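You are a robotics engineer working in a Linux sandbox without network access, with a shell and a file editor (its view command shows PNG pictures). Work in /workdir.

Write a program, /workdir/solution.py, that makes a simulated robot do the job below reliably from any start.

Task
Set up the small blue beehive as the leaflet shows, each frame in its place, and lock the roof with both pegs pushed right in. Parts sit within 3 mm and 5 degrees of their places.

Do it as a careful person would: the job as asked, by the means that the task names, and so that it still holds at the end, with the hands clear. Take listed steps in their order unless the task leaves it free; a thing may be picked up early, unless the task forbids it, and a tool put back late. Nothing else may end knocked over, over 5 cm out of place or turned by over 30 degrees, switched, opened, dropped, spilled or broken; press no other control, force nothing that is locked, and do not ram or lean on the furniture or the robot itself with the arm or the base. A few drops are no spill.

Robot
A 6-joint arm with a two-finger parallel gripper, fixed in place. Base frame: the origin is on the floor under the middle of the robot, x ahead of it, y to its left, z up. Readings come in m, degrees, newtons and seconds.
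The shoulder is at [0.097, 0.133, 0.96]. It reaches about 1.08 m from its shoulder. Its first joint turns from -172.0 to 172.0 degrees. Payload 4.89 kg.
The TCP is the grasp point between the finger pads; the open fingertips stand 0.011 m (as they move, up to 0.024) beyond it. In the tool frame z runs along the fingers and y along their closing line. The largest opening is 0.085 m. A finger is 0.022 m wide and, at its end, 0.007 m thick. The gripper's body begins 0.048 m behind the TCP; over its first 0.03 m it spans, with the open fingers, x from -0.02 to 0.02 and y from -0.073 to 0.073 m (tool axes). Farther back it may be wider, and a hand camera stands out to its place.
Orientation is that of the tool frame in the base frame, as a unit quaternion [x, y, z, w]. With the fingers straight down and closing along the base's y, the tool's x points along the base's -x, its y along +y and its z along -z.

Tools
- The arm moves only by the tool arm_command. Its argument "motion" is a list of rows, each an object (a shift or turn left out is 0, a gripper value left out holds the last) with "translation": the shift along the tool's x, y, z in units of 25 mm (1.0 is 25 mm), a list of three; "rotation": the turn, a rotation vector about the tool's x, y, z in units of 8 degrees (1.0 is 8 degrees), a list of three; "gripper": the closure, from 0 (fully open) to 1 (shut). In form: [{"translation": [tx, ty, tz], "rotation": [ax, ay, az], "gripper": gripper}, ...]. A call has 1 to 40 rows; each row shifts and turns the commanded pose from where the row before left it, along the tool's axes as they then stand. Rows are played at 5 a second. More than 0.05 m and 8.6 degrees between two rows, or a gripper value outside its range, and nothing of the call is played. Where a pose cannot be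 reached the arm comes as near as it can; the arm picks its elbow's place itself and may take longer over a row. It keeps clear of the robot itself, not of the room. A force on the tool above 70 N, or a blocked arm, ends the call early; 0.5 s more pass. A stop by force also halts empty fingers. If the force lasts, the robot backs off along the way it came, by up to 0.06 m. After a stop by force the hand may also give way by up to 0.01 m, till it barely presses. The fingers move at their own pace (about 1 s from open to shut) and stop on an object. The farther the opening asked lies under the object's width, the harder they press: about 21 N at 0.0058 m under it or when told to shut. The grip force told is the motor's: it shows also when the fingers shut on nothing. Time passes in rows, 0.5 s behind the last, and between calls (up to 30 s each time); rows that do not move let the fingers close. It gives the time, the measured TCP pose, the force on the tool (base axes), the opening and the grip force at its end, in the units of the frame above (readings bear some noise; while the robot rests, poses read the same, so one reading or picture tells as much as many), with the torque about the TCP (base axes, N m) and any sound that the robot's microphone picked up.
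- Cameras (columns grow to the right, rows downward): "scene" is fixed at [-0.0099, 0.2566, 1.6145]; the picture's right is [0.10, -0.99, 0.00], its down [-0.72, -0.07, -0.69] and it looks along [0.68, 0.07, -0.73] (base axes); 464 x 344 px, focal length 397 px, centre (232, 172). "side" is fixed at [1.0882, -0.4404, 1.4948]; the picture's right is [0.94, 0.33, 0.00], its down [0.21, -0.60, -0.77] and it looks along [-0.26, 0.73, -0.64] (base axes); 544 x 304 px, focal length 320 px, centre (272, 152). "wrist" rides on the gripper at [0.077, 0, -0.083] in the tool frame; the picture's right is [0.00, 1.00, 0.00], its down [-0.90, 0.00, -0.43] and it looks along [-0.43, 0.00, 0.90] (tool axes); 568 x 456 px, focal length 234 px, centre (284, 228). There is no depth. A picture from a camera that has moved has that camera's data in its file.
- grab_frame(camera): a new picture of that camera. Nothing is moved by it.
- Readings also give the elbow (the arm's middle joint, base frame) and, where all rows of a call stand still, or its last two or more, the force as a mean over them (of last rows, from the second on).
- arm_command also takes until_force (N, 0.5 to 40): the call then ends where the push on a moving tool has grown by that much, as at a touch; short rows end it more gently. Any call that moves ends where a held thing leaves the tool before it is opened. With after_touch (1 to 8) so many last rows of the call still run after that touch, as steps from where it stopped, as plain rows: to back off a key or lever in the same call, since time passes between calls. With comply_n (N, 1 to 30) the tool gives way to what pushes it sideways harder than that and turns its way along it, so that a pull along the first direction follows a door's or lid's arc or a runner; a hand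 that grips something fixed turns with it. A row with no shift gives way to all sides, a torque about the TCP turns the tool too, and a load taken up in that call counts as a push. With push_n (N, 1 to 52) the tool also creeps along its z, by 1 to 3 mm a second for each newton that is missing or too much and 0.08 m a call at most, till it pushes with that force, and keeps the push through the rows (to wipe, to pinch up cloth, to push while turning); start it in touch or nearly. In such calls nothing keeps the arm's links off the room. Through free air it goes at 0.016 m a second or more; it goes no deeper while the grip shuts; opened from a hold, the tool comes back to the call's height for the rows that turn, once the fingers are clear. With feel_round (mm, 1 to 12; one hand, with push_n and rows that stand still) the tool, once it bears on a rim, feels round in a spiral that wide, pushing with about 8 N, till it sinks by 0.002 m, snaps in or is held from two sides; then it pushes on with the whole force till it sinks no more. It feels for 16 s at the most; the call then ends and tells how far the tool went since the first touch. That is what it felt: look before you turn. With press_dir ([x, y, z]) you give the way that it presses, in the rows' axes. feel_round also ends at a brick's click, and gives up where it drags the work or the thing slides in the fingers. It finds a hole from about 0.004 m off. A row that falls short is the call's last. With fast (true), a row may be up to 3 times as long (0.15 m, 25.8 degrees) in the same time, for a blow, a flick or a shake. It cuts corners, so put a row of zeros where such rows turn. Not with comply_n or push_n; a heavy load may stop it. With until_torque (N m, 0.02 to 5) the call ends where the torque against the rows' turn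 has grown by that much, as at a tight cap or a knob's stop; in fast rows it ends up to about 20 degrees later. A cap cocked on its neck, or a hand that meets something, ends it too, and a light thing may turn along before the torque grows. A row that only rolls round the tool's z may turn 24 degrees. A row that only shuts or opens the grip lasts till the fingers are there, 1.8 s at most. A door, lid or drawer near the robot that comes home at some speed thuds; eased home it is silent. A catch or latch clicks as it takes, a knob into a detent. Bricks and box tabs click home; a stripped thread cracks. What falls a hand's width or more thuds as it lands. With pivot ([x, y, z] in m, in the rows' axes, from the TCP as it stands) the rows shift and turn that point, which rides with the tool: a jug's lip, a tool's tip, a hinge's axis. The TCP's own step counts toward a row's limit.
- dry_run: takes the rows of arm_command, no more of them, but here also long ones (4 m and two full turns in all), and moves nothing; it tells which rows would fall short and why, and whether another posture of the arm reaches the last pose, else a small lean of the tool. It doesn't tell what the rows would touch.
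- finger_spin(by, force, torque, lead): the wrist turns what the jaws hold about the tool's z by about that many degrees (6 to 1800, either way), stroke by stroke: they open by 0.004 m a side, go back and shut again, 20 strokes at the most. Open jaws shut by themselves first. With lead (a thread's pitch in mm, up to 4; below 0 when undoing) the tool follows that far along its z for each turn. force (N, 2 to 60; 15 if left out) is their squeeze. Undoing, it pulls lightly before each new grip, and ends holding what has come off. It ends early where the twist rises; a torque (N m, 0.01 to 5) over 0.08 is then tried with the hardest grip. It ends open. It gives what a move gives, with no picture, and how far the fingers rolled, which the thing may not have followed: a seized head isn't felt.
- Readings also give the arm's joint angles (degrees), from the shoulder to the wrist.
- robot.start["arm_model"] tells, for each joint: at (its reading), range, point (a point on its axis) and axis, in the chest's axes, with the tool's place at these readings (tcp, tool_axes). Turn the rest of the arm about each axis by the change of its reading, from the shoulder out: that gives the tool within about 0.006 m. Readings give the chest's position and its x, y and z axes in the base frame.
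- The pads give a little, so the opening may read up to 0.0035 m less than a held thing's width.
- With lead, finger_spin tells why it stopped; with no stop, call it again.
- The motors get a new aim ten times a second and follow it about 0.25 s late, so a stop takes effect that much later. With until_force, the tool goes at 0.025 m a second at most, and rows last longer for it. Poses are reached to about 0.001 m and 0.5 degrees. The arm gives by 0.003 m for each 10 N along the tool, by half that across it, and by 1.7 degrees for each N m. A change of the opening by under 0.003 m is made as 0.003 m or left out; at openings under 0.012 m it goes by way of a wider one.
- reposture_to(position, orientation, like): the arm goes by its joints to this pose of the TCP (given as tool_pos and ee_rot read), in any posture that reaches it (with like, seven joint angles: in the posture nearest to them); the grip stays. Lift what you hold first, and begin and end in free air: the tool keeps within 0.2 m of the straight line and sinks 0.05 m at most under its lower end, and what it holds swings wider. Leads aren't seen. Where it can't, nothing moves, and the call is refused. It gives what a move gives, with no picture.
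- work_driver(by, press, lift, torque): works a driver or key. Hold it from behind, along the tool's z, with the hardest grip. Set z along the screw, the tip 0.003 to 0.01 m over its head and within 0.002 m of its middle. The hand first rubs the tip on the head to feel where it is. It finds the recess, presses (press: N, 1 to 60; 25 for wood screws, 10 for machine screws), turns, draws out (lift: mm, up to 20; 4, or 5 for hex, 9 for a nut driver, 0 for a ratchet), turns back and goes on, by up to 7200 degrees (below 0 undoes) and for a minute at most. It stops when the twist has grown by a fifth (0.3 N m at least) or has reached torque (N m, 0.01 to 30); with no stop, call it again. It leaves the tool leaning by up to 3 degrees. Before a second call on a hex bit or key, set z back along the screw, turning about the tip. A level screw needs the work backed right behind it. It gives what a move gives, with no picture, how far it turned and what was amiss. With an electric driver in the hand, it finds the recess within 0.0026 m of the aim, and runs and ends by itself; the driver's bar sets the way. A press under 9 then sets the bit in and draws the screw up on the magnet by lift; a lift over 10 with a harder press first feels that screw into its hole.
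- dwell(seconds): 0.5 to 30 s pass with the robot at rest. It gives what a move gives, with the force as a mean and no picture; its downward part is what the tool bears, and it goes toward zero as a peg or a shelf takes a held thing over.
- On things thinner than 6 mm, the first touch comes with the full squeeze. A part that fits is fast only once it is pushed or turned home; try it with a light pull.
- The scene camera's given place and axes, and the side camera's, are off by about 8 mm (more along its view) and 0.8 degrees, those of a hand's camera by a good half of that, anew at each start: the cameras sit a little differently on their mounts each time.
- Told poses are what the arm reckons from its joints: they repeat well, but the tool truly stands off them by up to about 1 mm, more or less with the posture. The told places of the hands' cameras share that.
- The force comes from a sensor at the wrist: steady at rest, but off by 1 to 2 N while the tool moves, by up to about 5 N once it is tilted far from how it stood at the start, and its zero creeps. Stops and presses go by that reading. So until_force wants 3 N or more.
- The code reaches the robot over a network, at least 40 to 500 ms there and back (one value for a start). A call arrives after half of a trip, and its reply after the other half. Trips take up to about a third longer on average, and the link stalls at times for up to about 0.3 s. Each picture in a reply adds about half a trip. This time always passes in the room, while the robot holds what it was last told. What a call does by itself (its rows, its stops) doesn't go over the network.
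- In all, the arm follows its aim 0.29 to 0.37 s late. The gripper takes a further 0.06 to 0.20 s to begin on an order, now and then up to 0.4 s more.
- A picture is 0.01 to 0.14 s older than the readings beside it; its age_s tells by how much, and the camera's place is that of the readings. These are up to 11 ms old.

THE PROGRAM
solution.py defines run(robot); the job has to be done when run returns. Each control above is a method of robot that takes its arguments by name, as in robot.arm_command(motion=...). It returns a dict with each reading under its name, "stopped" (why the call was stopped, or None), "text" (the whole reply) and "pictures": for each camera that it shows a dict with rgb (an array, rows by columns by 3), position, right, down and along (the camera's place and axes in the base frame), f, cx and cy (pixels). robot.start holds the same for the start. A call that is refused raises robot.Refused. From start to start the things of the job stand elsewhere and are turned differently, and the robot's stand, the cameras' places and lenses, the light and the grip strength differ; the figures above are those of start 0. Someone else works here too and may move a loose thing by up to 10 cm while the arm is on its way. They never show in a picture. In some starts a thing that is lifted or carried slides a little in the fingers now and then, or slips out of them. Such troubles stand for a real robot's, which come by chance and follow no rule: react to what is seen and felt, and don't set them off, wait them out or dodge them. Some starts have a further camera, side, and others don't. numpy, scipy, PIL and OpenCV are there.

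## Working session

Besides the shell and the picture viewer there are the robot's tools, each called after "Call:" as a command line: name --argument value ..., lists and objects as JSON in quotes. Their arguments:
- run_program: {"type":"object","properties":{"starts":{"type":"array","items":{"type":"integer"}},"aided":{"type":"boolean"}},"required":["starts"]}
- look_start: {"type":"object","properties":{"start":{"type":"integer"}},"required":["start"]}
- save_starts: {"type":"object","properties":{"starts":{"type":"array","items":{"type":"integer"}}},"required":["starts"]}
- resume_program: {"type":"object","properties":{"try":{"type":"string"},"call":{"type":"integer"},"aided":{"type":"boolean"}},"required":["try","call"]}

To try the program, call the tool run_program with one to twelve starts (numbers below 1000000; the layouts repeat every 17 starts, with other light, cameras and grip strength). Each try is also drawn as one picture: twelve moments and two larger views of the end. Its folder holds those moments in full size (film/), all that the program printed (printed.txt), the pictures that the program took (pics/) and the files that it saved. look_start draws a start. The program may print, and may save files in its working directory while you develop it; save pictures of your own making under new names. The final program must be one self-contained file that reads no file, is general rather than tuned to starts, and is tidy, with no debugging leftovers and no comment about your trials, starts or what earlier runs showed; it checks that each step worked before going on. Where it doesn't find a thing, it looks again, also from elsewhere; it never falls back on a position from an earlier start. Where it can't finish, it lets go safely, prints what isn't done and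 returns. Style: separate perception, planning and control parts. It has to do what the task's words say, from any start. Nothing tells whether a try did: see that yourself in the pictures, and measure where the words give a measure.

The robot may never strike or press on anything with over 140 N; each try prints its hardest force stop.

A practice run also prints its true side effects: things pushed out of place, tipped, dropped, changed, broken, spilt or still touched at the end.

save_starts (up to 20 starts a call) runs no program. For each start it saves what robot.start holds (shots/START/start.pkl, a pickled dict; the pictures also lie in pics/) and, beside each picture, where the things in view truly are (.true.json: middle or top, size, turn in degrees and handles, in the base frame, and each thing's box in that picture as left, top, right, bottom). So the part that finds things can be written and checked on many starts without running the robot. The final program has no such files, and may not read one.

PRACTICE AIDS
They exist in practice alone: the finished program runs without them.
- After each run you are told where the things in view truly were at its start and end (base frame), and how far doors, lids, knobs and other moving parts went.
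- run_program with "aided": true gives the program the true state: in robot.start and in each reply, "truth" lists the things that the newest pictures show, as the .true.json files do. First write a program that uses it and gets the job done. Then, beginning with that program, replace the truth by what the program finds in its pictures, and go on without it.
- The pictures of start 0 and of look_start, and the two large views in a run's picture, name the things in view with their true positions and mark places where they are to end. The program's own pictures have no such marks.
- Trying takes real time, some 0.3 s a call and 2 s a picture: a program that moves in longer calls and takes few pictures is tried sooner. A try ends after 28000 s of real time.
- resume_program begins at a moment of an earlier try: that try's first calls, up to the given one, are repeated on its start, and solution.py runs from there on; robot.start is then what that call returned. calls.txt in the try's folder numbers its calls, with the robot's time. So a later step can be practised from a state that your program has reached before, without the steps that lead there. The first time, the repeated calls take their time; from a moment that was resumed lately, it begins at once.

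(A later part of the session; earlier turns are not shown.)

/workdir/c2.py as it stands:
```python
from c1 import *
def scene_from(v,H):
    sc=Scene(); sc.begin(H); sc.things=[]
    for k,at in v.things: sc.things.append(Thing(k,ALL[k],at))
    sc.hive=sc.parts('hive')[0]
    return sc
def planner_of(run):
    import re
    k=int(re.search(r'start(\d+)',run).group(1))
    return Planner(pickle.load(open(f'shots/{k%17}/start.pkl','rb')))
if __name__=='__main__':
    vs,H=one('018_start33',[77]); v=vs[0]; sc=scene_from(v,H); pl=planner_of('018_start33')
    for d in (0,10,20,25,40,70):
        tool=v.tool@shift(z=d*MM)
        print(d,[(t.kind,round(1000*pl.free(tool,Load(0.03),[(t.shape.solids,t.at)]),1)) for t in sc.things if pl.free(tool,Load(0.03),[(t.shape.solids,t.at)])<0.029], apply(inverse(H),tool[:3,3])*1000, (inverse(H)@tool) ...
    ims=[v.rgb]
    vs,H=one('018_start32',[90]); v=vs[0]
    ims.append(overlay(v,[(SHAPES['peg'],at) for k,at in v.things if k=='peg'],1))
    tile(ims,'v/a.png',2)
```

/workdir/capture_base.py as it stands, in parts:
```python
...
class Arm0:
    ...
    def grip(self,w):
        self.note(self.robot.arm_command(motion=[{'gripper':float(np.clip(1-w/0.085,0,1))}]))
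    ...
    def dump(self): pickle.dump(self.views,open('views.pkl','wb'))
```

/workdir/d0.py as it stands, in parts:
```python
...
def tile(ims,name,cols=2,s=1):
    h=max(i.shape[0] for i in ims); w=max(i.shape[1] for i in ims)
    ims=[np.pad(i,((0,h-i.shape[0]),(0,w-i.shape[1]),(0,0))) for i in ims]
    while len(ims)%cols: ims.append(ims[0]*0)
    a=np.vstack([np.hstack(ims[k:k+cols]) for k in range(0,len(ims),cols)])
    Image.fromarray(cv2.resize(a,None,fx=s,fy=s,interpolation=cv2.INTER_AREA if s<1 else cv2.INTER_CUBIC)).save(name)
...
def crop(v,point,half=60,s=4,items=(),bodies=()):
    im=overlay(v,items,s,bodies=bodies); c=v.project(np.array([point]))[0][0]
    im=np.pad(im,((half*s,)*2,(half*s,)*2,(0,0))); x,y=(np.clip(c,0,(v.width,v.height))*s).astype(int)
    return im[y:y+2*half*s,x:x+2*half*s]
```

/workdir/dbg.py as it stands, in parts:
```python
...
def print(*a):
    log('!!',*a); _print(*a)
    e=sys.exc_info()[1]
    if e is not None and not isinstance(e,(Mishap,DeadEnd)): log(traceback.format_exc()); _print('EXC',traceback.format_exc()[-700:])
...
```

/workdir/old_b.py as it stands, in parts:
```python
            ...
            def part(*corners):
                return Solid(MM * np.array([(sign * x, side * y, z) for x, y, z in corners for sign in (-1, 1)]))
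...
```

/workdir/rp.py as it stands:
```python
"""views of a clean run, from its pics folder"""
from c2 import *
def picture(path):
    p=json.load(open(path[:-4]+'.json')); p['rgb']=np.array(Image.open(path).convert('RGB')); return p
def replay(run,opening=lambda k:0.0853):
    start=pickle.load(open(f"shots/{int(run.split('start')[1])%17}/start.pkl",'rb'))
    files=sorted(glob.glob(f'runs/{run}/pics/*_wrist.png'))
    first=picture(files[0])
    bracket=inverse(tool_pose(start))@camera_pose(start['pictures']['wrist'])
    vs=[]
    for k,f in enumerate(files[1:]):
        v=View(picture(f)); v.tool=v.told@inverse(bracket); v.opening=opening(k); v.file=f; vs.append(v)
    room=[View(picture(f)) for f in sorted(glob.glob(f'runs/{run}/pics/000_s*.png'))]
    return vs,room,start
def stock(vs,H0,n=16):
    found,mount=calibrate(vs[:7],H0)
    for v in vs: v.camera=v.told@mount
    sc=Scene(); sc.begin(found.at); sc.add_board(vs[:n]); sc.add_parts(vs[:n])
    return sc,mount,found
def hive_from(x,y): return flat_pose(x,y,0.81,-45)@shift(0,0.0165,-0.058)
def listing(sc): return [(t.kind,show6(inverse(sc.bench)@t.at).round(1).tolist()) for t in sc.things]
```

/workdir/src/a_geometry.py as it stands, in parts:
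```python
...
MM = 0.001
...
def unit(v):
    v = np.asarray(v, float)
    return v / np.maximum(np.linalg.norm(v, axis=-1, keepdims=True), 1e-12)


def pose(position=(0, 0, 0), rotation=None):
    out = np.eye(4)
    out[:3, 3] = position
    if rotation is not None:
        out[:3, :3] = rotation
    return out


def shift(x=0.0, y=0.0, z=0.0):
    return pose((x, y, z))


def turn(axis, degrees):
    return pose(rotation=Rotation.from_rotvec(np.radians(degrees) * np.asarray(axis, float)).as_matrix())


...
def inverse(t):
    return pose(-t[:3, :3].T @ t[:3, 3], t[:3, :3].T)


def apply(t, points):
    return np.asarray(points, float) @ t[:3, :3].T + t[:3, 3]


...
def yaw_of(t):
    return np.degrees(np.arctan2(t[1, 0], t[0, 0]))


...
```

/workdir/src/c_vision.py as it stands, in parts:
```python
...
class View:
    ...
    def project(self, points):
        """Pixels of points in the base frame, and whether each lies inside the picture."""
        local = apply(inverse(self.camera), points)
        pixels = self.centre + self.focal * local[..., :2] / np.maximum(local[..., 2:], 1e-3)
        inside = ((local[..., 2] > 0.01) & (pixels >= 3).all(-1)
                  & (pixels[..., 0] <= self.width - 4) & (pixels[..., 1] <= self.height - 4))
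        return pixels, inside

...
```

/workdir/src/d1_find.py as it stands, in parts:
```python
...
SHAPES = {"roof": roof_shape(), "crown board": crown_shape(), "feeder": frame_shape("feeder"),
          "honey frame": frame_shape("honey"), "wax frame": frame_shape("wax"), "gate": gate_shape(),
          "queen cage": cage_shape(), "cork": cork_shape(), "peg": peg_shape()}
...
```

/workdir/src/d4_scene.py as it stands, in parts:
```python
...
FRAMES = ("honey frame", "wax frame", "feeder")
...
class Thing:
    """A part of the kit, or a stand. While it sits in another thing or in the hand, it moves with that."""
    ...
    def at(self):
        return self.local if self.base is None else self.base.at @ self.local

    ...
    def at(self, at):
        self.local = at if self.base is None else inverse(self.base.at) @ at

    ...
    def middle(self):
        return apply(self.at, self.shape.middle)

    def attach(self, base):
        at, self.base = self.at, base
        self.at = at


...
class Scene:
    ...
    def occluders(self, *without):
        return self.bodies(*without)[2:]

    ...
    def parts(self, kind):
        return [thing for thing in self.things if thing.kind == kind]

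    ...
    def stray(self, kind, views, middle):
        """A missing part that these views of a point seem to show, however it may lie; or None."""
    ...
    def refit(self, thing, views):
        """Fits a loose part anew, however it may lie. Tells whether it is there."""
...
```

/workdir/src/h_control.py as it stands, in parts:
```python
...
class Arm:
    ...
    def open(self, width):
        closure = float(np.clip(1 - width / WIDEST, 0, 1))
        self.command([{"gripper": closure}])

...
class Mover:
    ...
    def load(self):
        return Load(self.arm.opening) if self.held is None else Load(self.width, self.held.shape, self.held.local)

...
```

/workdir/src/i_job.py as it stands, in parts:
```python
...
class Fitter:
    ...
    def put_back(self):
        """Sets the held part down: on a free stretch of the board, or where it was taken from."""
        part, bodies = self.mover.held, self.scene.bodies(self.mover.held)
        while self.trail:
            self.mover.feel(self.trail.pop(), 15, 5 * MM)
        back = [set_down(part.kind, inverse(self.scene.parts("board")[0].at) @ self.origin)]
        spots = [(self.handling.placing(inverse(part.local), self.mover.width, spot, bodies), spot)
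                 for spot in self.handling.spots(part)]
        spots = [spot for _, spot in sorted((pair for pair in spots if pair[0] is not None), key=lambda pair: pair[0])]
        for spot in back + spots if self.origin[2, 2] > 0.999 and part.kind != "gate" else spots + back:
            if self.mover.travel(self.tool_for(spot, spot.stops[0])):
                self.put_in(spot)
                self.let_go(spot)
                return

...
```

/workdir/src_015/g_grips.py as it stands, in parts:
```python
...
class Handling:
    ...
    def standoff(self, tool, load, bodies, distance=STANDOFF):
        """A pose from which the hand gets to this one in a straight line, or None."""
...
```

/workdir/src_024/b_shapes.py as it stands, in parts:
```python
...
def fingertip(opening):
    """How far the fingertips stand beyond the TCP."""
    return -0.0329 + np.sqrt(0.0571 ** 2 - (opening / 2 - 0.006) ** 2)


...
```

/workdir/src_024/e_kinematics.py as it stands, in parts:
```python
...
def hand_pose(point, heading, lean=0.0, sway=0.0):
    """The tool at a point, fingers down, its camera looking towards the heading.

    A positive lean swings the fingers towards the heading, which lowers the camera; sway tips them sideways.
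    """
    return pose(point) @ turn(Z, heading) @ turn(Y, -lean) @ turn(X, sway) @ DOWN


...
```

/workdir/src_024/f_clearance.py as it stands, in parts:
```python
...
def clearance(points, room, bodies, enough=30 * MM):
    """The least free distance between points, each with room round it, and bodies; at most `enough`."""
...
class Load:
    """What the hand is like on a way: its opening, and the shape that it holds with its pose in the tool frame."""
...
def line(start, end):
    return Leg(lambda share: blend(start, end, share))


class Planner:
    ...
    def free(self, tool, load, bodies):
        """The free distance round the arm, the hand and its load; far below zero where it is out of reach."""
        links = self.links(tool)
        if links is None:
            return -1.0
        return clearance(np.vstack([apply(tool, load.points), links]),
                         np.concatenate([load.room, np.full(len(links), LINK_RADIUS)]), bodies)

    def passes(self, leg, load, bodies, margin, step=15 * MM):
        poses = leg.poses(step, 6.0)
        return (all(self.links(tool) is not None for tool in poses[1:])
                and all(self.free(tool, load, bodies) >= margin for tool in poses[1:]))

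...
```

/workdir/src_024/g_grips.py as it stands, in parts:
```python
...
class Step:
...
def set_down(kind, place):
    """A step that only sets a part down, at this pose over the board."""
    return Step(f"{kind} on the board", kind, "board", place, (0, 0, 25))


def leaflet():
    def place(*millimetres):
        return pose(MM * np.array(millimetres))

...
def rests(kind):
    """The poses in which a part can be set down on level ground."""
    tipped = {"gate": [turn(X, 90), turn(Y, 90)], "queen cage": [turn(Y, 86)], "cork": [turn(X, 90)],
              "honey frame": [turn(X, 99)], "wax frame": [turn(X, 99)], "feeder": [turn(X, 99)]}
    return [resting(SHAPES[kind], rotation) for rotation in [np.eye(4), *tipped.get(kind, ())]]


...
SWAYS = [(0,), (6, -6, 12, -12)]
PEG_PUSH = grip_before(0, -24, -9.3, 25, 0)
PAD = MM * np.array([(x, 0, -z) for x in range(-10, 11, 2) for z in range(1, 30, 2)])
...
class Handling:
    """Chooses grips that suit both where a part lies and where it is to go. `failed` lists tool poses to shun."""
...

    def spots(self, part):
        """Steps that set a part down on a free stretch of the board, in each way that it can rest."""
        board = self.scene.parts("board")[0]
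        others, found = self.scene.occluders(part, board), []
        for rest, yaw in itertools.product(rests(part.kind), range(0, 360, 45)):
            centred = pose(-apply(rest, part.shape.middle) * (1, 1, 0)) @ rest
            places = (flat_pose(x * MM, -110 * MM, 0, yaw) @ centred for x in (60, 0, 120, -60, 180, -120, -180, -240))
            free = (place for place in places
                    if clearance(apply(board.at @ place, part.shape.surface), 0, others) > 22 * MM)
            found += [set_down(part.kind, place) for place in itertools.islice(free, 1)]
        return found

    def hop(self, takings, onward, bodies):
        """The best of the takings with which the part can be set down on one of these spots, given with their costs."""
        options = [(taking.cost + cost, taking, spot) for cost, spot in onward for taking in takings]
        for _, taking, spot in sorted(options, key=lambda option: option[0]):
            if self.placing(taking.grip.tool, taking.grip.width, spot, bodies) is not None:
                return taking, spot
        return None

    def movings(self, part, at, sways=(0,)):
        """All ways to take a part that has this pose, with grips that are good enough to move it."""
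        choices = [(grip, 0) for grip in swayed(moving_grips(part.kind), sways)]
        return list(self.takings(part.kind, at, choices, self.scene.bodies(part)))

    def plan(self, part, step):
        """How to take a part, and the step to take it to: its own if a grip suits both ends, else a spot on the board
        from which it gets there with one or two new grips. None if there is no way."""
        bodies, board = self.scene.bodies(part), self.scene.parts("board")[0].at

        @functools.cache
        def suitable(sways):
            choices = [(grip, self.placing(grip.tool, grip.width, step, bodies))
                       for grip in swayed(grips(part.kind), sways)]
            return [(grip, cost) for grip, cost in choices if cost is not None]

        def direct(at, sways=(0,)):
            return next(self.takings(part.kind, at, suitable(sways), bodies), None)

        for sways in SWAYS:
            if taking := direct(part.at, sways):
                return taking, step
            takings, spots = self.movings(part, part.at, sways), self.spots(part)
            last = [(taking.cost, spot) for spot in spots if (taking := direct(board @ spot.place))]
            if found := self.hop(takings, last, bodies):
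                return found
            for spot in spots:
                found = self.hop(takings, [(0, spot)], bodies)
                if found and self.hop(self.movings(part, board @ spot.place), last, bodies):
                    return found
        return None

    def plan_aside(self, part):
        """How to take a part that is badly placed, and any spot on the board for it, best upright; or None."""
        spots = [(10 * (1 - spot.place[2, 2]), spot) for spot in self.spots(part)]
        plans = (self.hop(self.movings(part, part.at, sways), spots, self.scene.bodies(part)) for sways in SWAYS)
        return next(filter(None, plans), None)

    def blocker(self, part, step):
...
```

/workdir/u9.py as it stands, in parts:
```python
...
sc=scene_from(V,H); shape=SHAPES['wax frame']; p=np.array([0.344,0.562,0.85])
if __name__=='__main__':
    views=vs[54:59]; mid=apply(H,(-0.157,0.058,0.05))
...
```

```bash
cd /workdir && ls runs/027_start123 runs/027_start123/pics | head -30; ls runs/027_start123/pics | wc -l; python - <<'E'
import json,glob
f=sorted(glob.glob('shots/0/pics/*.true.json'))[0]
d=json.load(open(f))
for t in (d if isinstance(d,list) else d.get('things',d)): print(t)
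E
```

```text
runs/027_start123:
calls.txt
film
film.png
pics
printed.txt
solution.py

runs/027_start123/pics:
000_scene.json
000_scene.png
000_side.json
000_side.png
000_wrist.json
000_wrist.png
003_wrist.json
003_wrist.png
005_wrist.json
005_wrist.png
008_wrist.json
008_wrist.png
010_wrist.json
010_wrist.png
013_wrist.json
013_wrist.png
015_wrist.json
015_wrist.png
018_wrist.json
018_wrist.png
021_wrist.json
220
{'name': 'red-marked honey frame', 'centre': [0.501, 0.623, 0.806], 'size': [0.022, 0.12, 0.085], 'yaw': -45.0, 'tilt': 0, 'foot_top_z': [0.764, 0.849], 'box': [75, 209, 108, 249]}
{'name': 'pale wax frame', 'centre': [0.599, 0.525, 0.806], 'size': [0.022, 0.12, 0.085], 'yaw': -45.0, 'tilt': 0, 'foot_top_z': [0.764, 0.849], 'box': [126, 182, 160, 221]}
{'name': 'pale wax frame', 'centre': [0.469, 0.656, 0.806], 'size': [0.022, 0.12, 0.085], 'yaw': -45.0, 'tilt': 0, 'foot_top_z': [0.764, 0.849], 'box': [57, 219, 90, 260]}
{'name': 'red-marked honey frame', 'centre': [0.566, 0.558, 0.806], 'size': [0.022, 0.12, 0.085], 'yaw': -45.0, 'tilt': 0, 'foot_top_z': [0.764, 0.849], 'box': [110, 191, 143, 229]}
{'name': 'frame feeder', 'centre': [0.534, 0.591, 0.806], 'size': [0.022, 0.12, 0.085], 'yaw': -45.0, 'tilt': 0, 'foot_top_z': [0.764, 0.849], 'box': [93, 200, 126, 239]}
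{'name': 'entrance gate', 'centre': [0.819, 0.065, 0.778], 'size': [0.048, 0.008, 0.052], 'yaw': -45.0, 'tilt': 0, 'foot_top_z': [0.752, 0.804], 'box': [312, 157, 326, 174]}
{'name': 'crown board', 'centre': [0.414, 0.463, 0.766], 'size': [0.204, 0.134, 0.029], 'yaw': -45.0, 'tilt': 0, 'foot_top_z': [0.752, 0.781], 'box': [101, 243, 207, 337]}
{'name': 'queen cage', 'centre': [1.015, 0.016, 0.747], 'size': [0.016, 0.036, 0.054], 'yaw': 150.0, 'tilt': 86, 'foot_top_z': [0.737, 0.757], 'box': [320, 125, 337, 140]}
{'name': 'cork bung', 'centre': [0.79, 0.028, 0.763], 'size': [0.028, 0.028, 0.023], 'yaw': 105.0, 'tilt': 0, 'foot_top_z': [0.752, 0.775], 'box': [326, 173, 337, 184]}
{'name': 'hive roof', 'centre': [0.914, 0.248, 0.811], 'size': [0.228, 0.162, 0.118], 'yaw': 51.0, 'tilt': 0, 'foot_top_z': [0.752, 0.87], 'box': [213, 101, 304, 178]}
{'name': 'roof peg', 'centre': [0.62, 0.25, 0.76], 'size': [0.016, 0.045, 0.016], 'yaw': -121.0, 'tilt': 0, 'foot_top_z': [0.752, 0.768], 'box': [244, 215, 257, 230]}
{'name': 'roof peg', 'centre': [0.651, 0.18, 0.76], 'size': [0.016, 0.045, 0.016], 'yaw': 79.0, 'tilt': 0, 'foot_top_z': [0.752, 0.768], 'box': [275, 206, 283, 221]}
```

```bash
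cd /workdir && python - <<'E'
from rp import *
for run in ('027_start121','027_start123'):
    files=sorted(glob.glob(f'runs/{run}/pics/*_wrist.png'))
    print(run,[(k-1,int(f.split('/')[-1][:3])) for k,f in enumerate(files)][16:])
E
tail -n +60 runs/027_start121/calls.txt | head -70 | cut -c1-150
```

```text
027_start121 [(15, 42), (16, 46), (17, 50), (18, 55), (19, 57), (20, 65), (21, 69), (22, 73), (23, 75), (24, 80), (25, 82), (26, 88), (27, 91), (28, 95), (29, 100), (30, 102), (31, 109), (32, 112), (33, 116), (34, 118), (35, 126), (36, 128), (37, 131), (38, 133), (39, 135), (40, 138), (41, 140), (42, 143), (43, 145), (44, 148), (45, 150), (46, 152), (47, 155), (48, 157), (49, 160), (50, 164), (51, 168), (52, 170), (53, 177), (54, 179), (55, 181), (56, 184), (57, 186), (58, 188), (59, 191), (60, 193), (61, 195), (62, 198), (63, 200), (64, 202), (65, 204), (66, 207), (67, 209), (68, 211), (69, 213), (70, 216), (71, 218), (72, 220), (73, 222), (74, 225), (75, 227), (76, 229), (77, 231), (78, 233), (79, 236), (80, 238), (81, 240), (82, 242), (83, 244), (84, 247), (85, 249), (86, 251), (87, 253), (88, 255), (89, 258), (90, 260), (91, 262), (92, 264), (93, 266), (94, 269), (95, 271), (96, 273), (97, 275), (98, 277), (99, 280)]
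027_start123 [(15, 41), (16, 45), (17, 49), (18, 54), (19, 56), (20, 63), (21, 67), (22, 71), (23, 76), (24, 78), (25, 85), (26, 89), (27, 92), (28, 98), (29, 100), (30, 110), (31, 114), (32, 117), (33, 122), (34, 124), (35, 132), (36, 136), (37, 139), (38, 141), (39, 148), (40, 150), (41, 154), (42, 156), (43, 158), (44, 161), (45, 163), (46, 165), (47, 169), (48, 172), (49, 174), (50, 179), (51, 181), (52, 190), (53, 192), (54, 194), (55, 196), (56, 200), (57, 203), (58, 205), (59, 213), (60, 215), (61, 218), (62, 221), (63, 223), (64, 225), (65, 227), (66, 230), (67, 232), (68, 234), (69, 236), (70, 239), (71, 241), (72, 243), (73, 245), (74, 247), (75, 250), (76, 252), (77, 254), (78, 256), (79, 258), (80, 261), (81, 263), (82, 265), (83, 267), (84, 269), (85, 272), (86, 274), (87, 276), (88, 278), (89, 280), (90, 282), (91, 285), (92, 287), (93, 289), (94, 291), (95, 293), (96, 295), (97, 298), (98, 300), (99, 302), (100, 304), (101, 306), (102, 308), (103, 311), (104, 313), (105, 315), (106, 317)]
60 153.9 s arm_command
61 159.5 s arm_command
62 159.8 s grab_frame
63 164.6 s arm_command
64 164.9 s grab_frame
65 166.7 s arm_command
66 169.6 s arm_command
67 170.9 s arm_command
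68 173.1 s arm_command
69 173.3 s grab_frame
70 176.9 s arm_command
71 178.2 s arm_command
72 178.5 s grab_frame
73 180.4 s arm_command
74 185.3 s arm_command
75 185.6 s grab_frame
76 187.4 s arm_command
77 189.8 s arm_command
78 197.5 s arm_command
79 197.7 s grab_frame
80 202.6 s arm_command
81 202.9 s grab_frame
82 204.6 s arm_command
83 206.0 s arm_command
84 210.7 s arm_command
85 212.0 s arm_command
86 214.1 s arm_command
87 214.4 s grab_frame
88 217.9 s arm_command
89 219.2 s arm_command
90 219.4 s grab_frame
91 221.3 s arm_command
92 226.2 s arm_command
93 226.4 s grab_frame
94 228.1 s arm_command
95 228.4 s grab_frame
96 230.3 s arm_command
97 232.6 s arm_command
98 235.3 s arm_command
99 236.8 s arm_command
100 238.9 s arm_command
101 241.1 s arm_command
102 241.4 s grab_frame
103 245.8 s arm_command
104 246.1 s grab_frame
105 253.4 s arm_command
106 253.7 s grab_frame
107 258.2 s arm_command
108 258.5 s grab_frame
109 266.3 s arm_command
110 266.6 s grab_frame
111 279.5 s arm_command
112 279.8 s grab_frame
113 286.0 s arm_command
114 286.2 s grab_frame
115 294.9 s arm_command
116 295.2 s grab_frame
117 304.5 s arm_command
118 304.9 s grab_frame
119 311.0 s arm_command
120 311.3 s grab_frame
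121 319.9 s arm_command
122 320.2 s grab_frame
123 325.8 s arm_command
124 326.1 s grab_frame
125 330.6 s arm_command
126 330.9 s grab_frame
127 338.0 s arm_command
128 338.3 s grab_frame
129 343.0 s arm_command
```

```bash
cd /workdir && cat > w1.py <<'E'
from rp import *
v1,_,_=replay('027_start121'); v2,_,_=replay('027_start123')
p1=np.array([0.604,0.525,0.762]); p2=np.array([0.733,0.433,0.876])
tile([crop(v1[k],p1,70,3) for k in (36,38,41,42,43,56)]+[crop(v2[k],p2,70,3) for k in (60,62,65,66,67,68)],'v/a.png',4)
E
python w1.py
```

```text
(no output)
```

View /workdir/v/a.png

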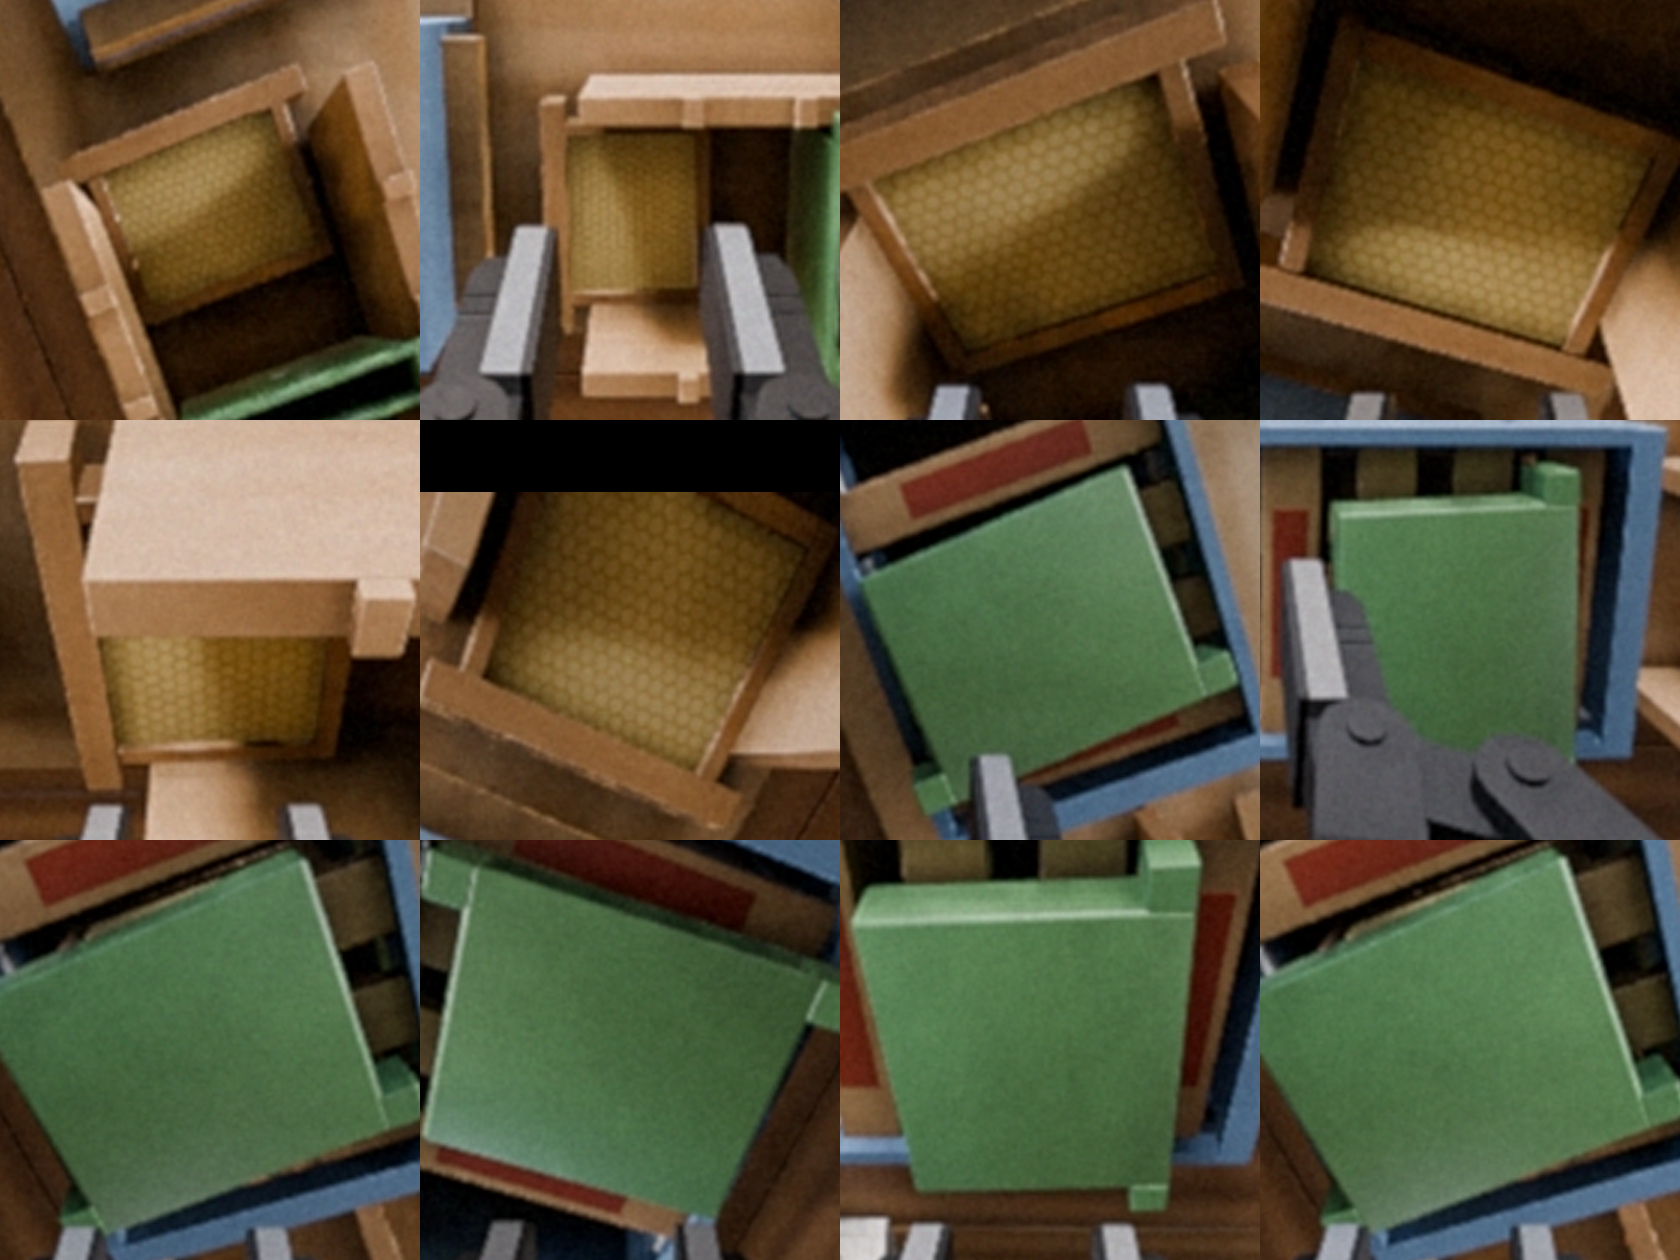

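```bash
cd /workdir && cat > w2.py <<'E'
from rp import *
import os
def prep(run,xy,opening):
    vs,room,start=replay(run,opening)
    f=f'cache_{run}.pkl'
    if not os.path.exists(f):
        for v in vs[:16]: v.opening=0.0853
        sc,mount,found=stock(vs,hive_from(*xy))
        pickle.dump((sc.bench,mount,[(t.kind,t.at) for t in sc.things]),open(f,'wb'))
    H,mount,things=pickle.load(open(f,'rb'))
    for v in vs: v.camera=v.told@mount
    return vs,H,things
class V: pass
def state(things,H,placed):
    V.things=[t for t in things if 'frame' not in t[0] and t[0] not in('gate','feeder')]+[(k,H@shift(0.036*(s-3),0,0.11)) for k,s in placed]+[('gate',H@shift(0,-0.072,0.012))]
    sc=scene_from(V,H)
    for t in sc.things:
        if 'frame' in t.kind or t.kind=='gate': t.attach(sc.hive)
    return sc
def s123():
    vs,H,things=prep('027_start123',(0.731,0.399),lambda k:0.026 if k>15 else 0.0853)
    sc=state(things,H,[('honey frame',1),('honey frame',4),('wax frame',2),('wax frame',3)])
    return vs,H,sc
def s121():
    vs,H,things=prep('027_start121',(0.695,0.363),lambda k:0.026 if k>15 else 0.0853)
    sc=state(things,H,[('honey frame',1),('honey frame',4),('wax frame',2)])
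    sc.things+=[Thing(k,SHAPES[k],at) for k,at in things if k=='feeder']
    return vs,H,sc
if __name__=='__main__':
    vs,H,sc=s123(); shape=SHAPES['feeder']
    views=vs[59:64]; t=sc.stray('feeder',views,apply(H,(0,0,0.05))); print(t and (inverse(H)@t.at))
    sc.things.append(t); print(sc.refit(t,vs[59:67])); print(inverse(H)@t.at, apply(inverse(H),t.middle)*1000)
    print(sc.refit(t,vs[67:70])); print(inverse(H)@t.at, apply(inverse(H),t.middle)*1000)
    tile([crop(vs[k],t.middle,75,3,[(shape,t.at)],sc.occluders(t)) for k in (60,62,64,65,66,67)],'v/a.png',3)
    pl=planner_of('027_start123'); h=Handling(pl,sc); step=leaflet()[5]
    for sways in SWAYS: print(len(h.movings(t,t.at,sways)))
    print(h.plan(t,step),h.plan_aside(t))
E
python w2.py
```

```text
[[-0.04 -0.06 -1.   -0.07]
 [-0.04  1.   -0.06  0.01]
 [ 1.    0.03 -0.04  0.12]
 [ 0.    0.    0.    1.  ]]
True
[[-0.04 -0.06 -1.   -0.07]
 [-0.04  1.   -0.05  0.01]
 [ 1.    0.03 -0.04  0.12]
 [ 0.    0.    0.    1.  ]] [-23.29   8.82 125.  ]
True
[[ 0.02 -0.05 -1.   -0.07]
 [-0.05  1.   -0.05  0.01]
 [ 1.    0.05  0.01  0.12]
 [ 0.    0.    0.    1.  ]] [-23.49   8.18 124.21]
2
8
None None
```

View /workdir/v/a.png

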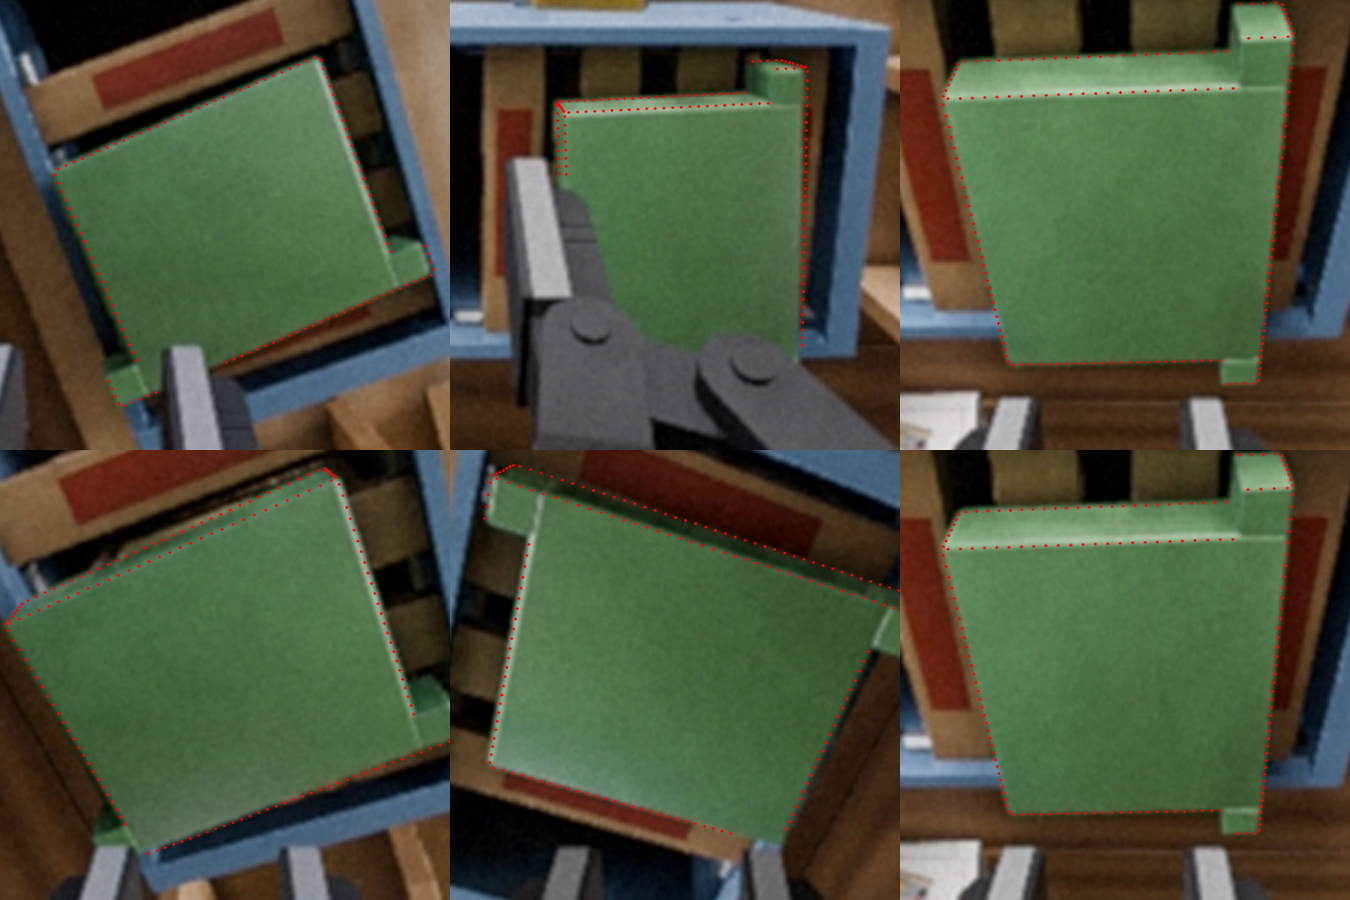

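```bash
cd /workdir && cat > w3.py <<'E'
from w2 import *
def ortho(v,at,x,ys=(-66,66),zs=(-92,6),res=0.25):
    Y_,Z_=np.meshgrid(np.arange(*ys,res),np.arange(*zs,res)[::-1])
    P=apply(at,MM*np.column_stack([np.full(Y_.size,x),Y_.ravel(),Z_.ravel()]))
    px,ins=v.project(P); m=px.reshape(*Y_.shape,2).astype(np.float32)
    return cv2.remap(v.rgb,m[...,0],m[...,1],cv2.INTER_CUBIC)
if __name__=='__main__':
    vs,H,sc=s121(); shape=SHAPES['wax frame']
    t=sc.stray('wax frame',vs[35:40],apply(H,(-0.18,0.03,0.05))); sc.things.append(t); print(sc.refit(t,vs[35:43])); L=inverse(H)@t.at; print(L, apply(inverse(H),t.middle)*1000)
    pickle.dump(t.at,open('w3.pkl','wb'))
    s=np.sign(L[2,0])
    for a,b in ((41,42),(36,41),(40,41),(37,42)):
        out=[]
        for x in np.arange(-2,10,1.0):
            A,B=[cv2.cvtColor(ortho(vs[k],t.at,s*x,(-25,25),(-65,-25)),cv2.COLOR_RGB2GRAY).astype(float) for k in (a,b)]
            A,B=[I-cv2.GaussianBlur(I,(0,0),8) for I in (A,B)]
            out.append(np.corrcoef(A.ravel(),B.ravel())[0,1])
        print(a,b,np.array(out))
    tile([ortho(vs[k],t.at,s*9) for k in (36,37,40,41,42,38)],'v/a.png',3)
E
python w3.py
```

```text
True
[[ 0.02  0.01  1.   -0.14]
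 [ 0.02 -1.    0.01  0.03]
 [ 1.    0.02 -0.02  0.01]
 [ 0.    0.    0.    1.  ]] [-179.17   33.27   12.38]
41 42 [-0.19 -0.21 -0.22 -0.09  0.24  0.59  0.62  0.27 -0.1  -0.24 -0.22 -0.19]
36 41 [-0.2  -0.15  0.06  0.34  0.58  0.65  0.51  0.24 -0.04 -0.18 -0.15  0.04]
40 41 [-0.13 -0.15 -0.13 -0.05  0.09  0.2   0.23  0.15 -0.01 -0.13 -0.16 -0.16]
37 42 [-0.2  -0.08  0.16  0.43  0.61  0.62  0.45  0.18 -0.09 -0.22 -0.17  0.05]
```

View /workdir/v/a.png

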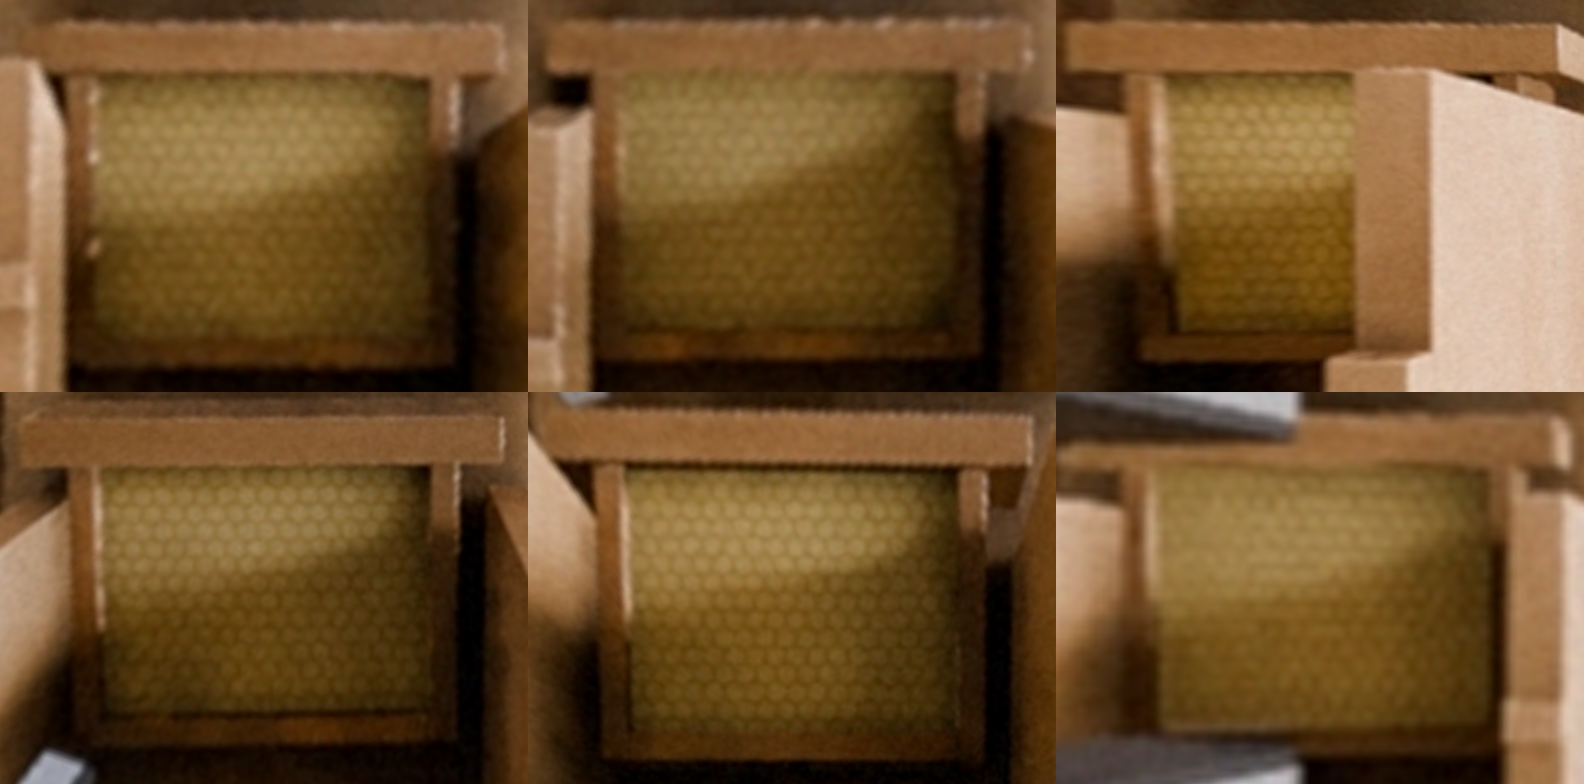

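```bash
cd /workdir && cp -r src src_027 && cp solution.py solution_027.py && grep -n "def hand_pose" -A12 src/*.py && grep -n "def resting" -A10 src/*.py && grep -n "class Solid" -A45 src/a_geometry.py && grep -n "def finish" -A22 src/a_geometry.py && grep -n "def overlaps" -A8 src/*.py && grep -n "def room_at" -A12 src/*.py; nproc
```

```text
src/e_kinematics.py:8:def hand_pose(point, heading, lean=0.0, sway=0.0):
src/e_kinematics.py-9-    """The tool at a point, fingers down, its camera looking towards the heading.
src/e_kinematics.py-10-
src/e_kinematics.py-11-    A positive lean swings the fingers towards the heading, which lowers the camera; sway tips them sideways.
src/e_kinematics.py-12-    """
src/e_kinematics.py-13-    return pose(point) @ turn(Z, heading) @ turn(Y, -lean) @ turn(X, sway) @ DOWN
src/e_kinematics.py-14-
src/e_kinematics.py-15-
src/e_kinematics.py-16-class Kinematics:
src/e_kinematics.py-17-    """The arm's measures, and its joint angles for a tool pose (elbow up, wrist not flipped)."""
src/e_kinematics.py-18-
src/e_kinematics.py-19-    def __init__(self, start):
src/e_kinematics.py-20-        model = start["arm_model"]
src/d1_find.py:120:def resting(shape, rotation):
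src/d1_find.py-121-    """The pose of a part that lies on the ground, turned this way."""
src/d1_find.py-122-    return shift(z=-apply(rotation, shape.corners)[:, 2].min()) @ rotation
src/d1_find.py-123-
src/d1_find.py-124-
src/d1_find.py-125-def lattice(xs, ys):
src/d1_find.py-126-    return list(itertools.product(xs, ys))
src/d1_find.py-127-
src/d1_find.py-128-
src/d1_find.py-129-HIVE, BOARD, RACK, HOLDER = hive_shape(), board_shape(), rack_shape(), holder_shape()
src/d1_find.py-130-SHAPES = {"roof": roof_shape(), "crown board": crown_shape(), "feeder": frame_shape("feeder"),
101:class Solid:
102-    """A convex body, kept as its corners and as the planes that bound it."""
103-
104-    def __init__(self, corners):
105-        self.corners = np.asarray(corners, float)
106-        hull = ConvexHull(self.corners)
107-        self.planes = hull.equations[np.unique(np.round(hull.equations, 6), axis=0, return_index=True)[1]]
108-        self.triangles = self.corners[hull.simplices]
109-        self.low, self.middle, self.high = self.corners.min(0), self.corners.mean(0), self.corners.max(0)
110-        self.radius = np.linalg.norm(self.corners - self.middle, axis=1).max()
111-
112-    def hides(self, eye, points, margin):
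113-        """Which of the points lie behind the solid, grown by the margin, as seen from the eye."""
114-        start = self.planes[:, :3] @ eye + self.planes[:, 3] - margin
115-        rate = (points - eye) @ self.planes[:, :3].T
116-        rate[np.abs(rate) < 1e-12] = 1e-12
117-        cross = -start / rate
118-        enter = np.where(rate < 0, cross, 0.0).max(1)
119-        leave = np.where(rate > 0, cross, 1.0).min(1)
120-        return np.maximum(enter, 0.0) < np.minimum(leave, 1.0)
121-
122-    def distance(self, points):
123-        """A lower bound of each point's distance from the solid; below zero inside it."""
124-        planes = (self.planes[:, :3] @ points.T + self.planes[:, 3:]).max(0)
125-        beyond = np.maximum(np.maximum(self.low - points, points - self.high), 0)
126-        return np.where(planes > 0, np.maximum(planes, np.sqrt(np.einsum("ij,ij->i", beyond, beyond))), planes)
127-
128-    def surface(self, spacing):
129-        """The corners, and points all over the faces about this far apart."""
130-        points = [self.corners]
131-        for a, b, c in self.triangles:
132-            count = int(np.ceil(2 * np.linalg.norm([a - b, b - c, c - a], axis=1).max() / spacing))
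133-            i, j = np.triu_indices(count + 1)
134-            points.append(a + np.outer(i / count, b - a) + np.outer(1 - j / count, c - a))
135-        points = np.vstack(points)
136-        cells = np.unique(np.floor(points / spacing).astype(int), axis=0, return_index=True)[1]
137-        return points[np.union1d(cells, np.arange(len(self.corners)))]
138-
139-
140-def box(xs, ys, zs):
141-    """A solid box from its limits in millimetres."""
142-    return Solid(MM * np.array(list(itertools.product(xs, ys, zs)), float))
143-
144-
145-def rectangle(x, y, z, middle=0.0):
146-    return np.array([(middle - x, -y, z), (middle + x, -y, z), (middle + x, y, z), (middle - x, y, z)], float)
240:    def finish(self):
241-        table = np.array(self.rows).reshape(-1, 14)
242-        self.points, self.tangents, self.normals, self.others = np.split(table[:, :12], 4, axis=1)
243-        self.kinds, self.edges = table[:, 12].astype(int), table[:, 13].astype(int)
244-        self.point_tags = np.array(self.tags)[self.edges]
245-        self.corners = np.vstack([solid.corners for solid in self.solids])
246-        self.middle = (self.corners.min(0) + self.corners.max(0)) / 2
247-        self.top = np.array([*self.middle[:2], self.corners[:, 2].max()])
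248-        self.radius = np.linalg.norm(self.corners - self.middle, axis=1).max()
249-        return self
250-
251-    def picked(self, chosen):
252-        """The same part with only the chosen ones of its edge points."""
253-        part = Shape(self.spacing)
254-        part.solids, part.tags, part.rows = self.solids, self.tags, list(itertools.compress(self.rows, chosen))
255-        return part.finish()
256-
257-    def only(self, *tags):
258-        """The same part with only the edges that bear these tags."""
259-        return self.picked(np.isin(self.point_tags, tags))
260-
261-    @functools.cached_property
262-    def surface(self):
src/d1_find.py:180:def overlaps(shape, at, bodies, depth=1.5 * MM):
src/d1_find.py-181-    """Whether a part at this pose would stand inside one of the bodies."""
src/d1_find.py-182-    cores = [solid.middle for solid in shape.solids]
src/d1_find.py-183-    return (np.mean(room_at(apply(at, shape.surface), bodies) < -depth) > 0.03
src/d1_find.py-184-            or room_at(apply(at, cores), bodies).min() < -depth - 1.5 * MM)
src/d1_find.py-185-
src/d1_find.py-186-
src/d1_find.py-187-def borne(point, bodies):
src/d1_find.py-188-    """Whether something lies right under a point."""
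src/a_geometry.py:291:def room_at(points, bodies, enough=10 * MM):
src/a_geometry.py-292-    """How far each point is from the nearest of the bodies, but at most `enough`; below zero inside one."""
src/a_geometry.py-293-    room = np.full(len(points), enough)
src/a_geometry.py-294-    for solids, at in bodies:
src/a_geometry.py-295-        local = apply(inverse(at), points)
src/a_geometry.py-296-        for solid in solids:
src/a_geometry.py-297-            near = ((local > solid.low - enough) & (local < solid.high + enough)).all(1)
src/a_geometry.py-298-            room[near] = np.minimum(room[near], solid.distance(local[near]))
src/a_geometry.py-299-    return room
src/a_geometry.py-300-
src/a_geometry.py-301-
src/a_geometry.py-302-def apart(shape, one, other):
src/a_geometry.py-303-    """How far a part moves at most between two poses."""
2
```

```bash
cd /workdir && python - <<'E'
import re
p='src/g_grips.py'; s=open(p).read()
s=s.replace('''    """The poses in which a part can be set down on level ground."""
    tipped = {"gate": [turn(X, 90), turn(Y, 90)], "queen cage": [turn(Y, 86)], "cork": [turn(X, 90)],
              "honey frame": [turn(X, 99)], "wax frame": [turn(X, 99)], "feeder": [turn(X, 99)]}
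''','''    """The poses in which a part can be set down on level ground, the handiest first."""
    tipped = {"gate": [turn(X, 90), turn(Y, 90)], "queen cage": [turn(Y, 86)], "cork": [turn(X, 90)],
              **dict.fromkeys(FRAMES, [turn(X, 99), turn(Y, 90), turn(Y, -90)])}
''')
s=s.replace('''    def spots(self, part):
        """Steps that set a part down on a free stretch of the board, in each way that it can rest."""
        board = self.scene.parts("board")[0]
        others, found = self.scene.occluders(part, board), []
        for rest, yaw in itertools.product(rests(part.kind), range(0, 360, 45)):
''','''    def spots(self, part):
        """Steps that set a part down on a free stretch of the board, in each way that it can rest, with their costs."""
        board = self.scene.parts("board")[0]
        others, found = self.scene.occluders(part, board), []
        for (rank, rest), yaw in itertools.product(enumerate(rests(part.kind)), range(0, 360, 45)):
''')
s=s.replace('''            found += [set_down(part.kind, place) for place in itertools.islice(free, 1)]
''','''            found += [(10 * rank, set_down(part.kind, place)) for place in itertools.islice(free, 1)]
''')
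s=s.replace('''            takings, spots = self.movings(part, part.at, sways), self.spots(part)
''','''            takings, spots = self.movings(part, part.at, sways), [spot for _, spot in self.spots(part)]
''')
s=s.replace('''        spots = [(10 * (1 - spot.place[2, 2]), spot) for spot in self.spots(part)]
        plans = (self.hop(self.movings(part, part.at, sways), spots, self.scene.bodies(part)) for sways in SWAYS)
        return next(filter(None, plans), None)
''','''        spots = self.spots(part)
        plans = (self.hop(self.movings(part, part.at, sways), spots, self.scene.bodies(part)) for sways in SWAYS)
        return next(filter(None, plans), None)

    def free_run(self, part, way):
        """How far a part can slide along a level way before it comes near to something."""
        surface, bodies = apply(part.at, part.shape.surface) + 4 * MM * Z, self.scene.bodies(part)
        margin = min(2 * MM, clearance(surface, 0, bodies) - 0.7 * MM)
        runs = np.arange(0, LONGEST_SHOVE, 3 * MM)
        return max(itertools.takewhile(lambda run: clearance(surface + run * way, 0, bodies) >= margin, runs))

    def behind(self, part, move):
        """The pose of the shut hand just behind a part from which it can push the part by this much, or None."""
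        load, bodies, own = Load(0), self.scene.bodies(part), [(part.shape.solids, part.at)]
        height = (apply(part.at, part.shape.corners)[:, 2].min() + part.middle[2]) / 2
        for lean, heading in itertools.product((0, 15, 30), range(0, 360, 45)):
            tips = (*part.middle[:2], height + 11 * MM * np.sin(np.radians(lean)))
            tool = hand_pose(tips, yaw_of(self.scene.bench) + heading, lean) @ shift(z=-fingertip(0))
            while clearance(apply(tool, load.points), load.room, own) < SHOVE_GAP:
                tool = pose(-2 * MM * unit(move)) @ tool
            if (self.planner.free(tool, load, bodies) > 1.5 * MM
                    and self.planner.passes(line(tool, pose(move) @ tool), load, bodies, 1.5 * MM, 5 * MM)
                    and self.planner.standoff(tool, load, bodies + own) is not None):
                return tool
        return None

    def plan_shove(self, part):
        """How to push a part that is hemmed in to where it can best be taken: the tool's first pose and its shift."""
        ways = [(self.scene.bench @ turn(Z, angle))[:3, 0] for angle in range(0, 360, 30)]
        moves = [share * self.free_run(part, way) * way for way in ways for share in (1, 0.5)]
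        options = [(len(self.movings(part, pose(move) @ part.at)), tool, move) for move in moves
                   if np.linalg.norm(move) > 8 * MM and (tool := self.behind(part, move)) is not None]
        count, tool, move = max(options, key=lambda option: option[0], default=(0, None, None))
        return (tool, move + SHOVE_GAP * unit(move)) if count else None
''')
s=s.replace('''PEG_PUSH = grip_before''','''SHOVE_GAP, LONGEST_SHOVE = 4 * MM, 70 * MM
PEG_PUSH = grip_before''')
open(p,'w').write(s)
p='src/i_job.py'; s=open(p).read()
s=s.replace('''                 for spot in self.handling.spots(part)]
''','''                 for _, spot in self.handling.spots(part)]
''')
open(p,'w').write(s)
E
cat > w4.py <<'E'
from w2 import *
def tm(f,*a):
    t=time.time(); r=f(*a); print('  ',f.__name__,'%.1fs'%(time.time()-t)); return r
def dplan(r,H): return r and (r[1].name,r[1].place[2,:3].round(2),'w',r[0].grip.width,'tool z',)
vs,H,sc=s123(); t=sc.stray('feeder',vs[59:64],apply(H,(0,0,0.05))); sc.things.append(t); sc.refit(t,vs[59:67])
h=Handling(planner_of('027_start123'),sc); step=leaflet()[5]
print(dplan(tm(h.plan,t,step),H)); r=tm(h.plan_aside,t); print(dplan(r,H))
for k in range(3):
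    t.at=sc.parts('board')[0].at@r[1].place; r=tm(h.plan,t,step) or tm(h.plan_aside,t); print(dplan(r,H))
    if r[1] is step: break
vs,H,sc=s121(); t=Thing('wax frame',SHAPES['wax frame'],pickle.load(open('w3.pkl','rb'))); sc.things.append(t)
h=Handling(planner_of('027_start121'),sc); step=leaflet()[4]
print(dplan(tm(h.plan,t,step),H)); r=tm(h.plan_aside,t); print(dplan(r,H))
for a in range(0,360,30):
    way=(H@turn(Z,a))[:3,0]; run=h.free_run(t,way); print(a,run, run>0.008 and (h.behind(t,run*way) is not None, len(h.movings(t,pose(run*way)@t.at))))
r=tm(h.plan_shove,t); print(r and (inverse(H)@r[0],H[:3,:3].T@r[1]*1000))
E
python w4.py
```

```text
   plan 7.2s
None
   plan_aside 0.5s
('feeder on the board', array([1., 0., 0.]), 'w', np.float64(0.012), 'tool z')
   plan 10.6s
('feeder on the board', array([ 0.  ,  0.99, -0.16]), 'w', np.float64(0.012), 'tool z')
   plan 9.2s
('feeder on the board', array([0., 0., 1.]), 'w', np.float64(0.022), 'tool z')
   plan 0.1s
('feeder in slot 5', array([0., 0., 1.]), 'w', 0.022, 'tool z')
   plan 2.3s
None
   plan_aside 0.9s
None
0 0.03 (False, 1)
30 0.003 False
60 0.0 False
90 0.0 False
120 0.0 False
150 0.003 False
180 0.006 False
210 0.009000000000000001 (False, 0)
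240 0.006 False
270 0.006 False
300 0.006 False
330 0.012 (False, 0)
   plan_shove 1.4s
None
```

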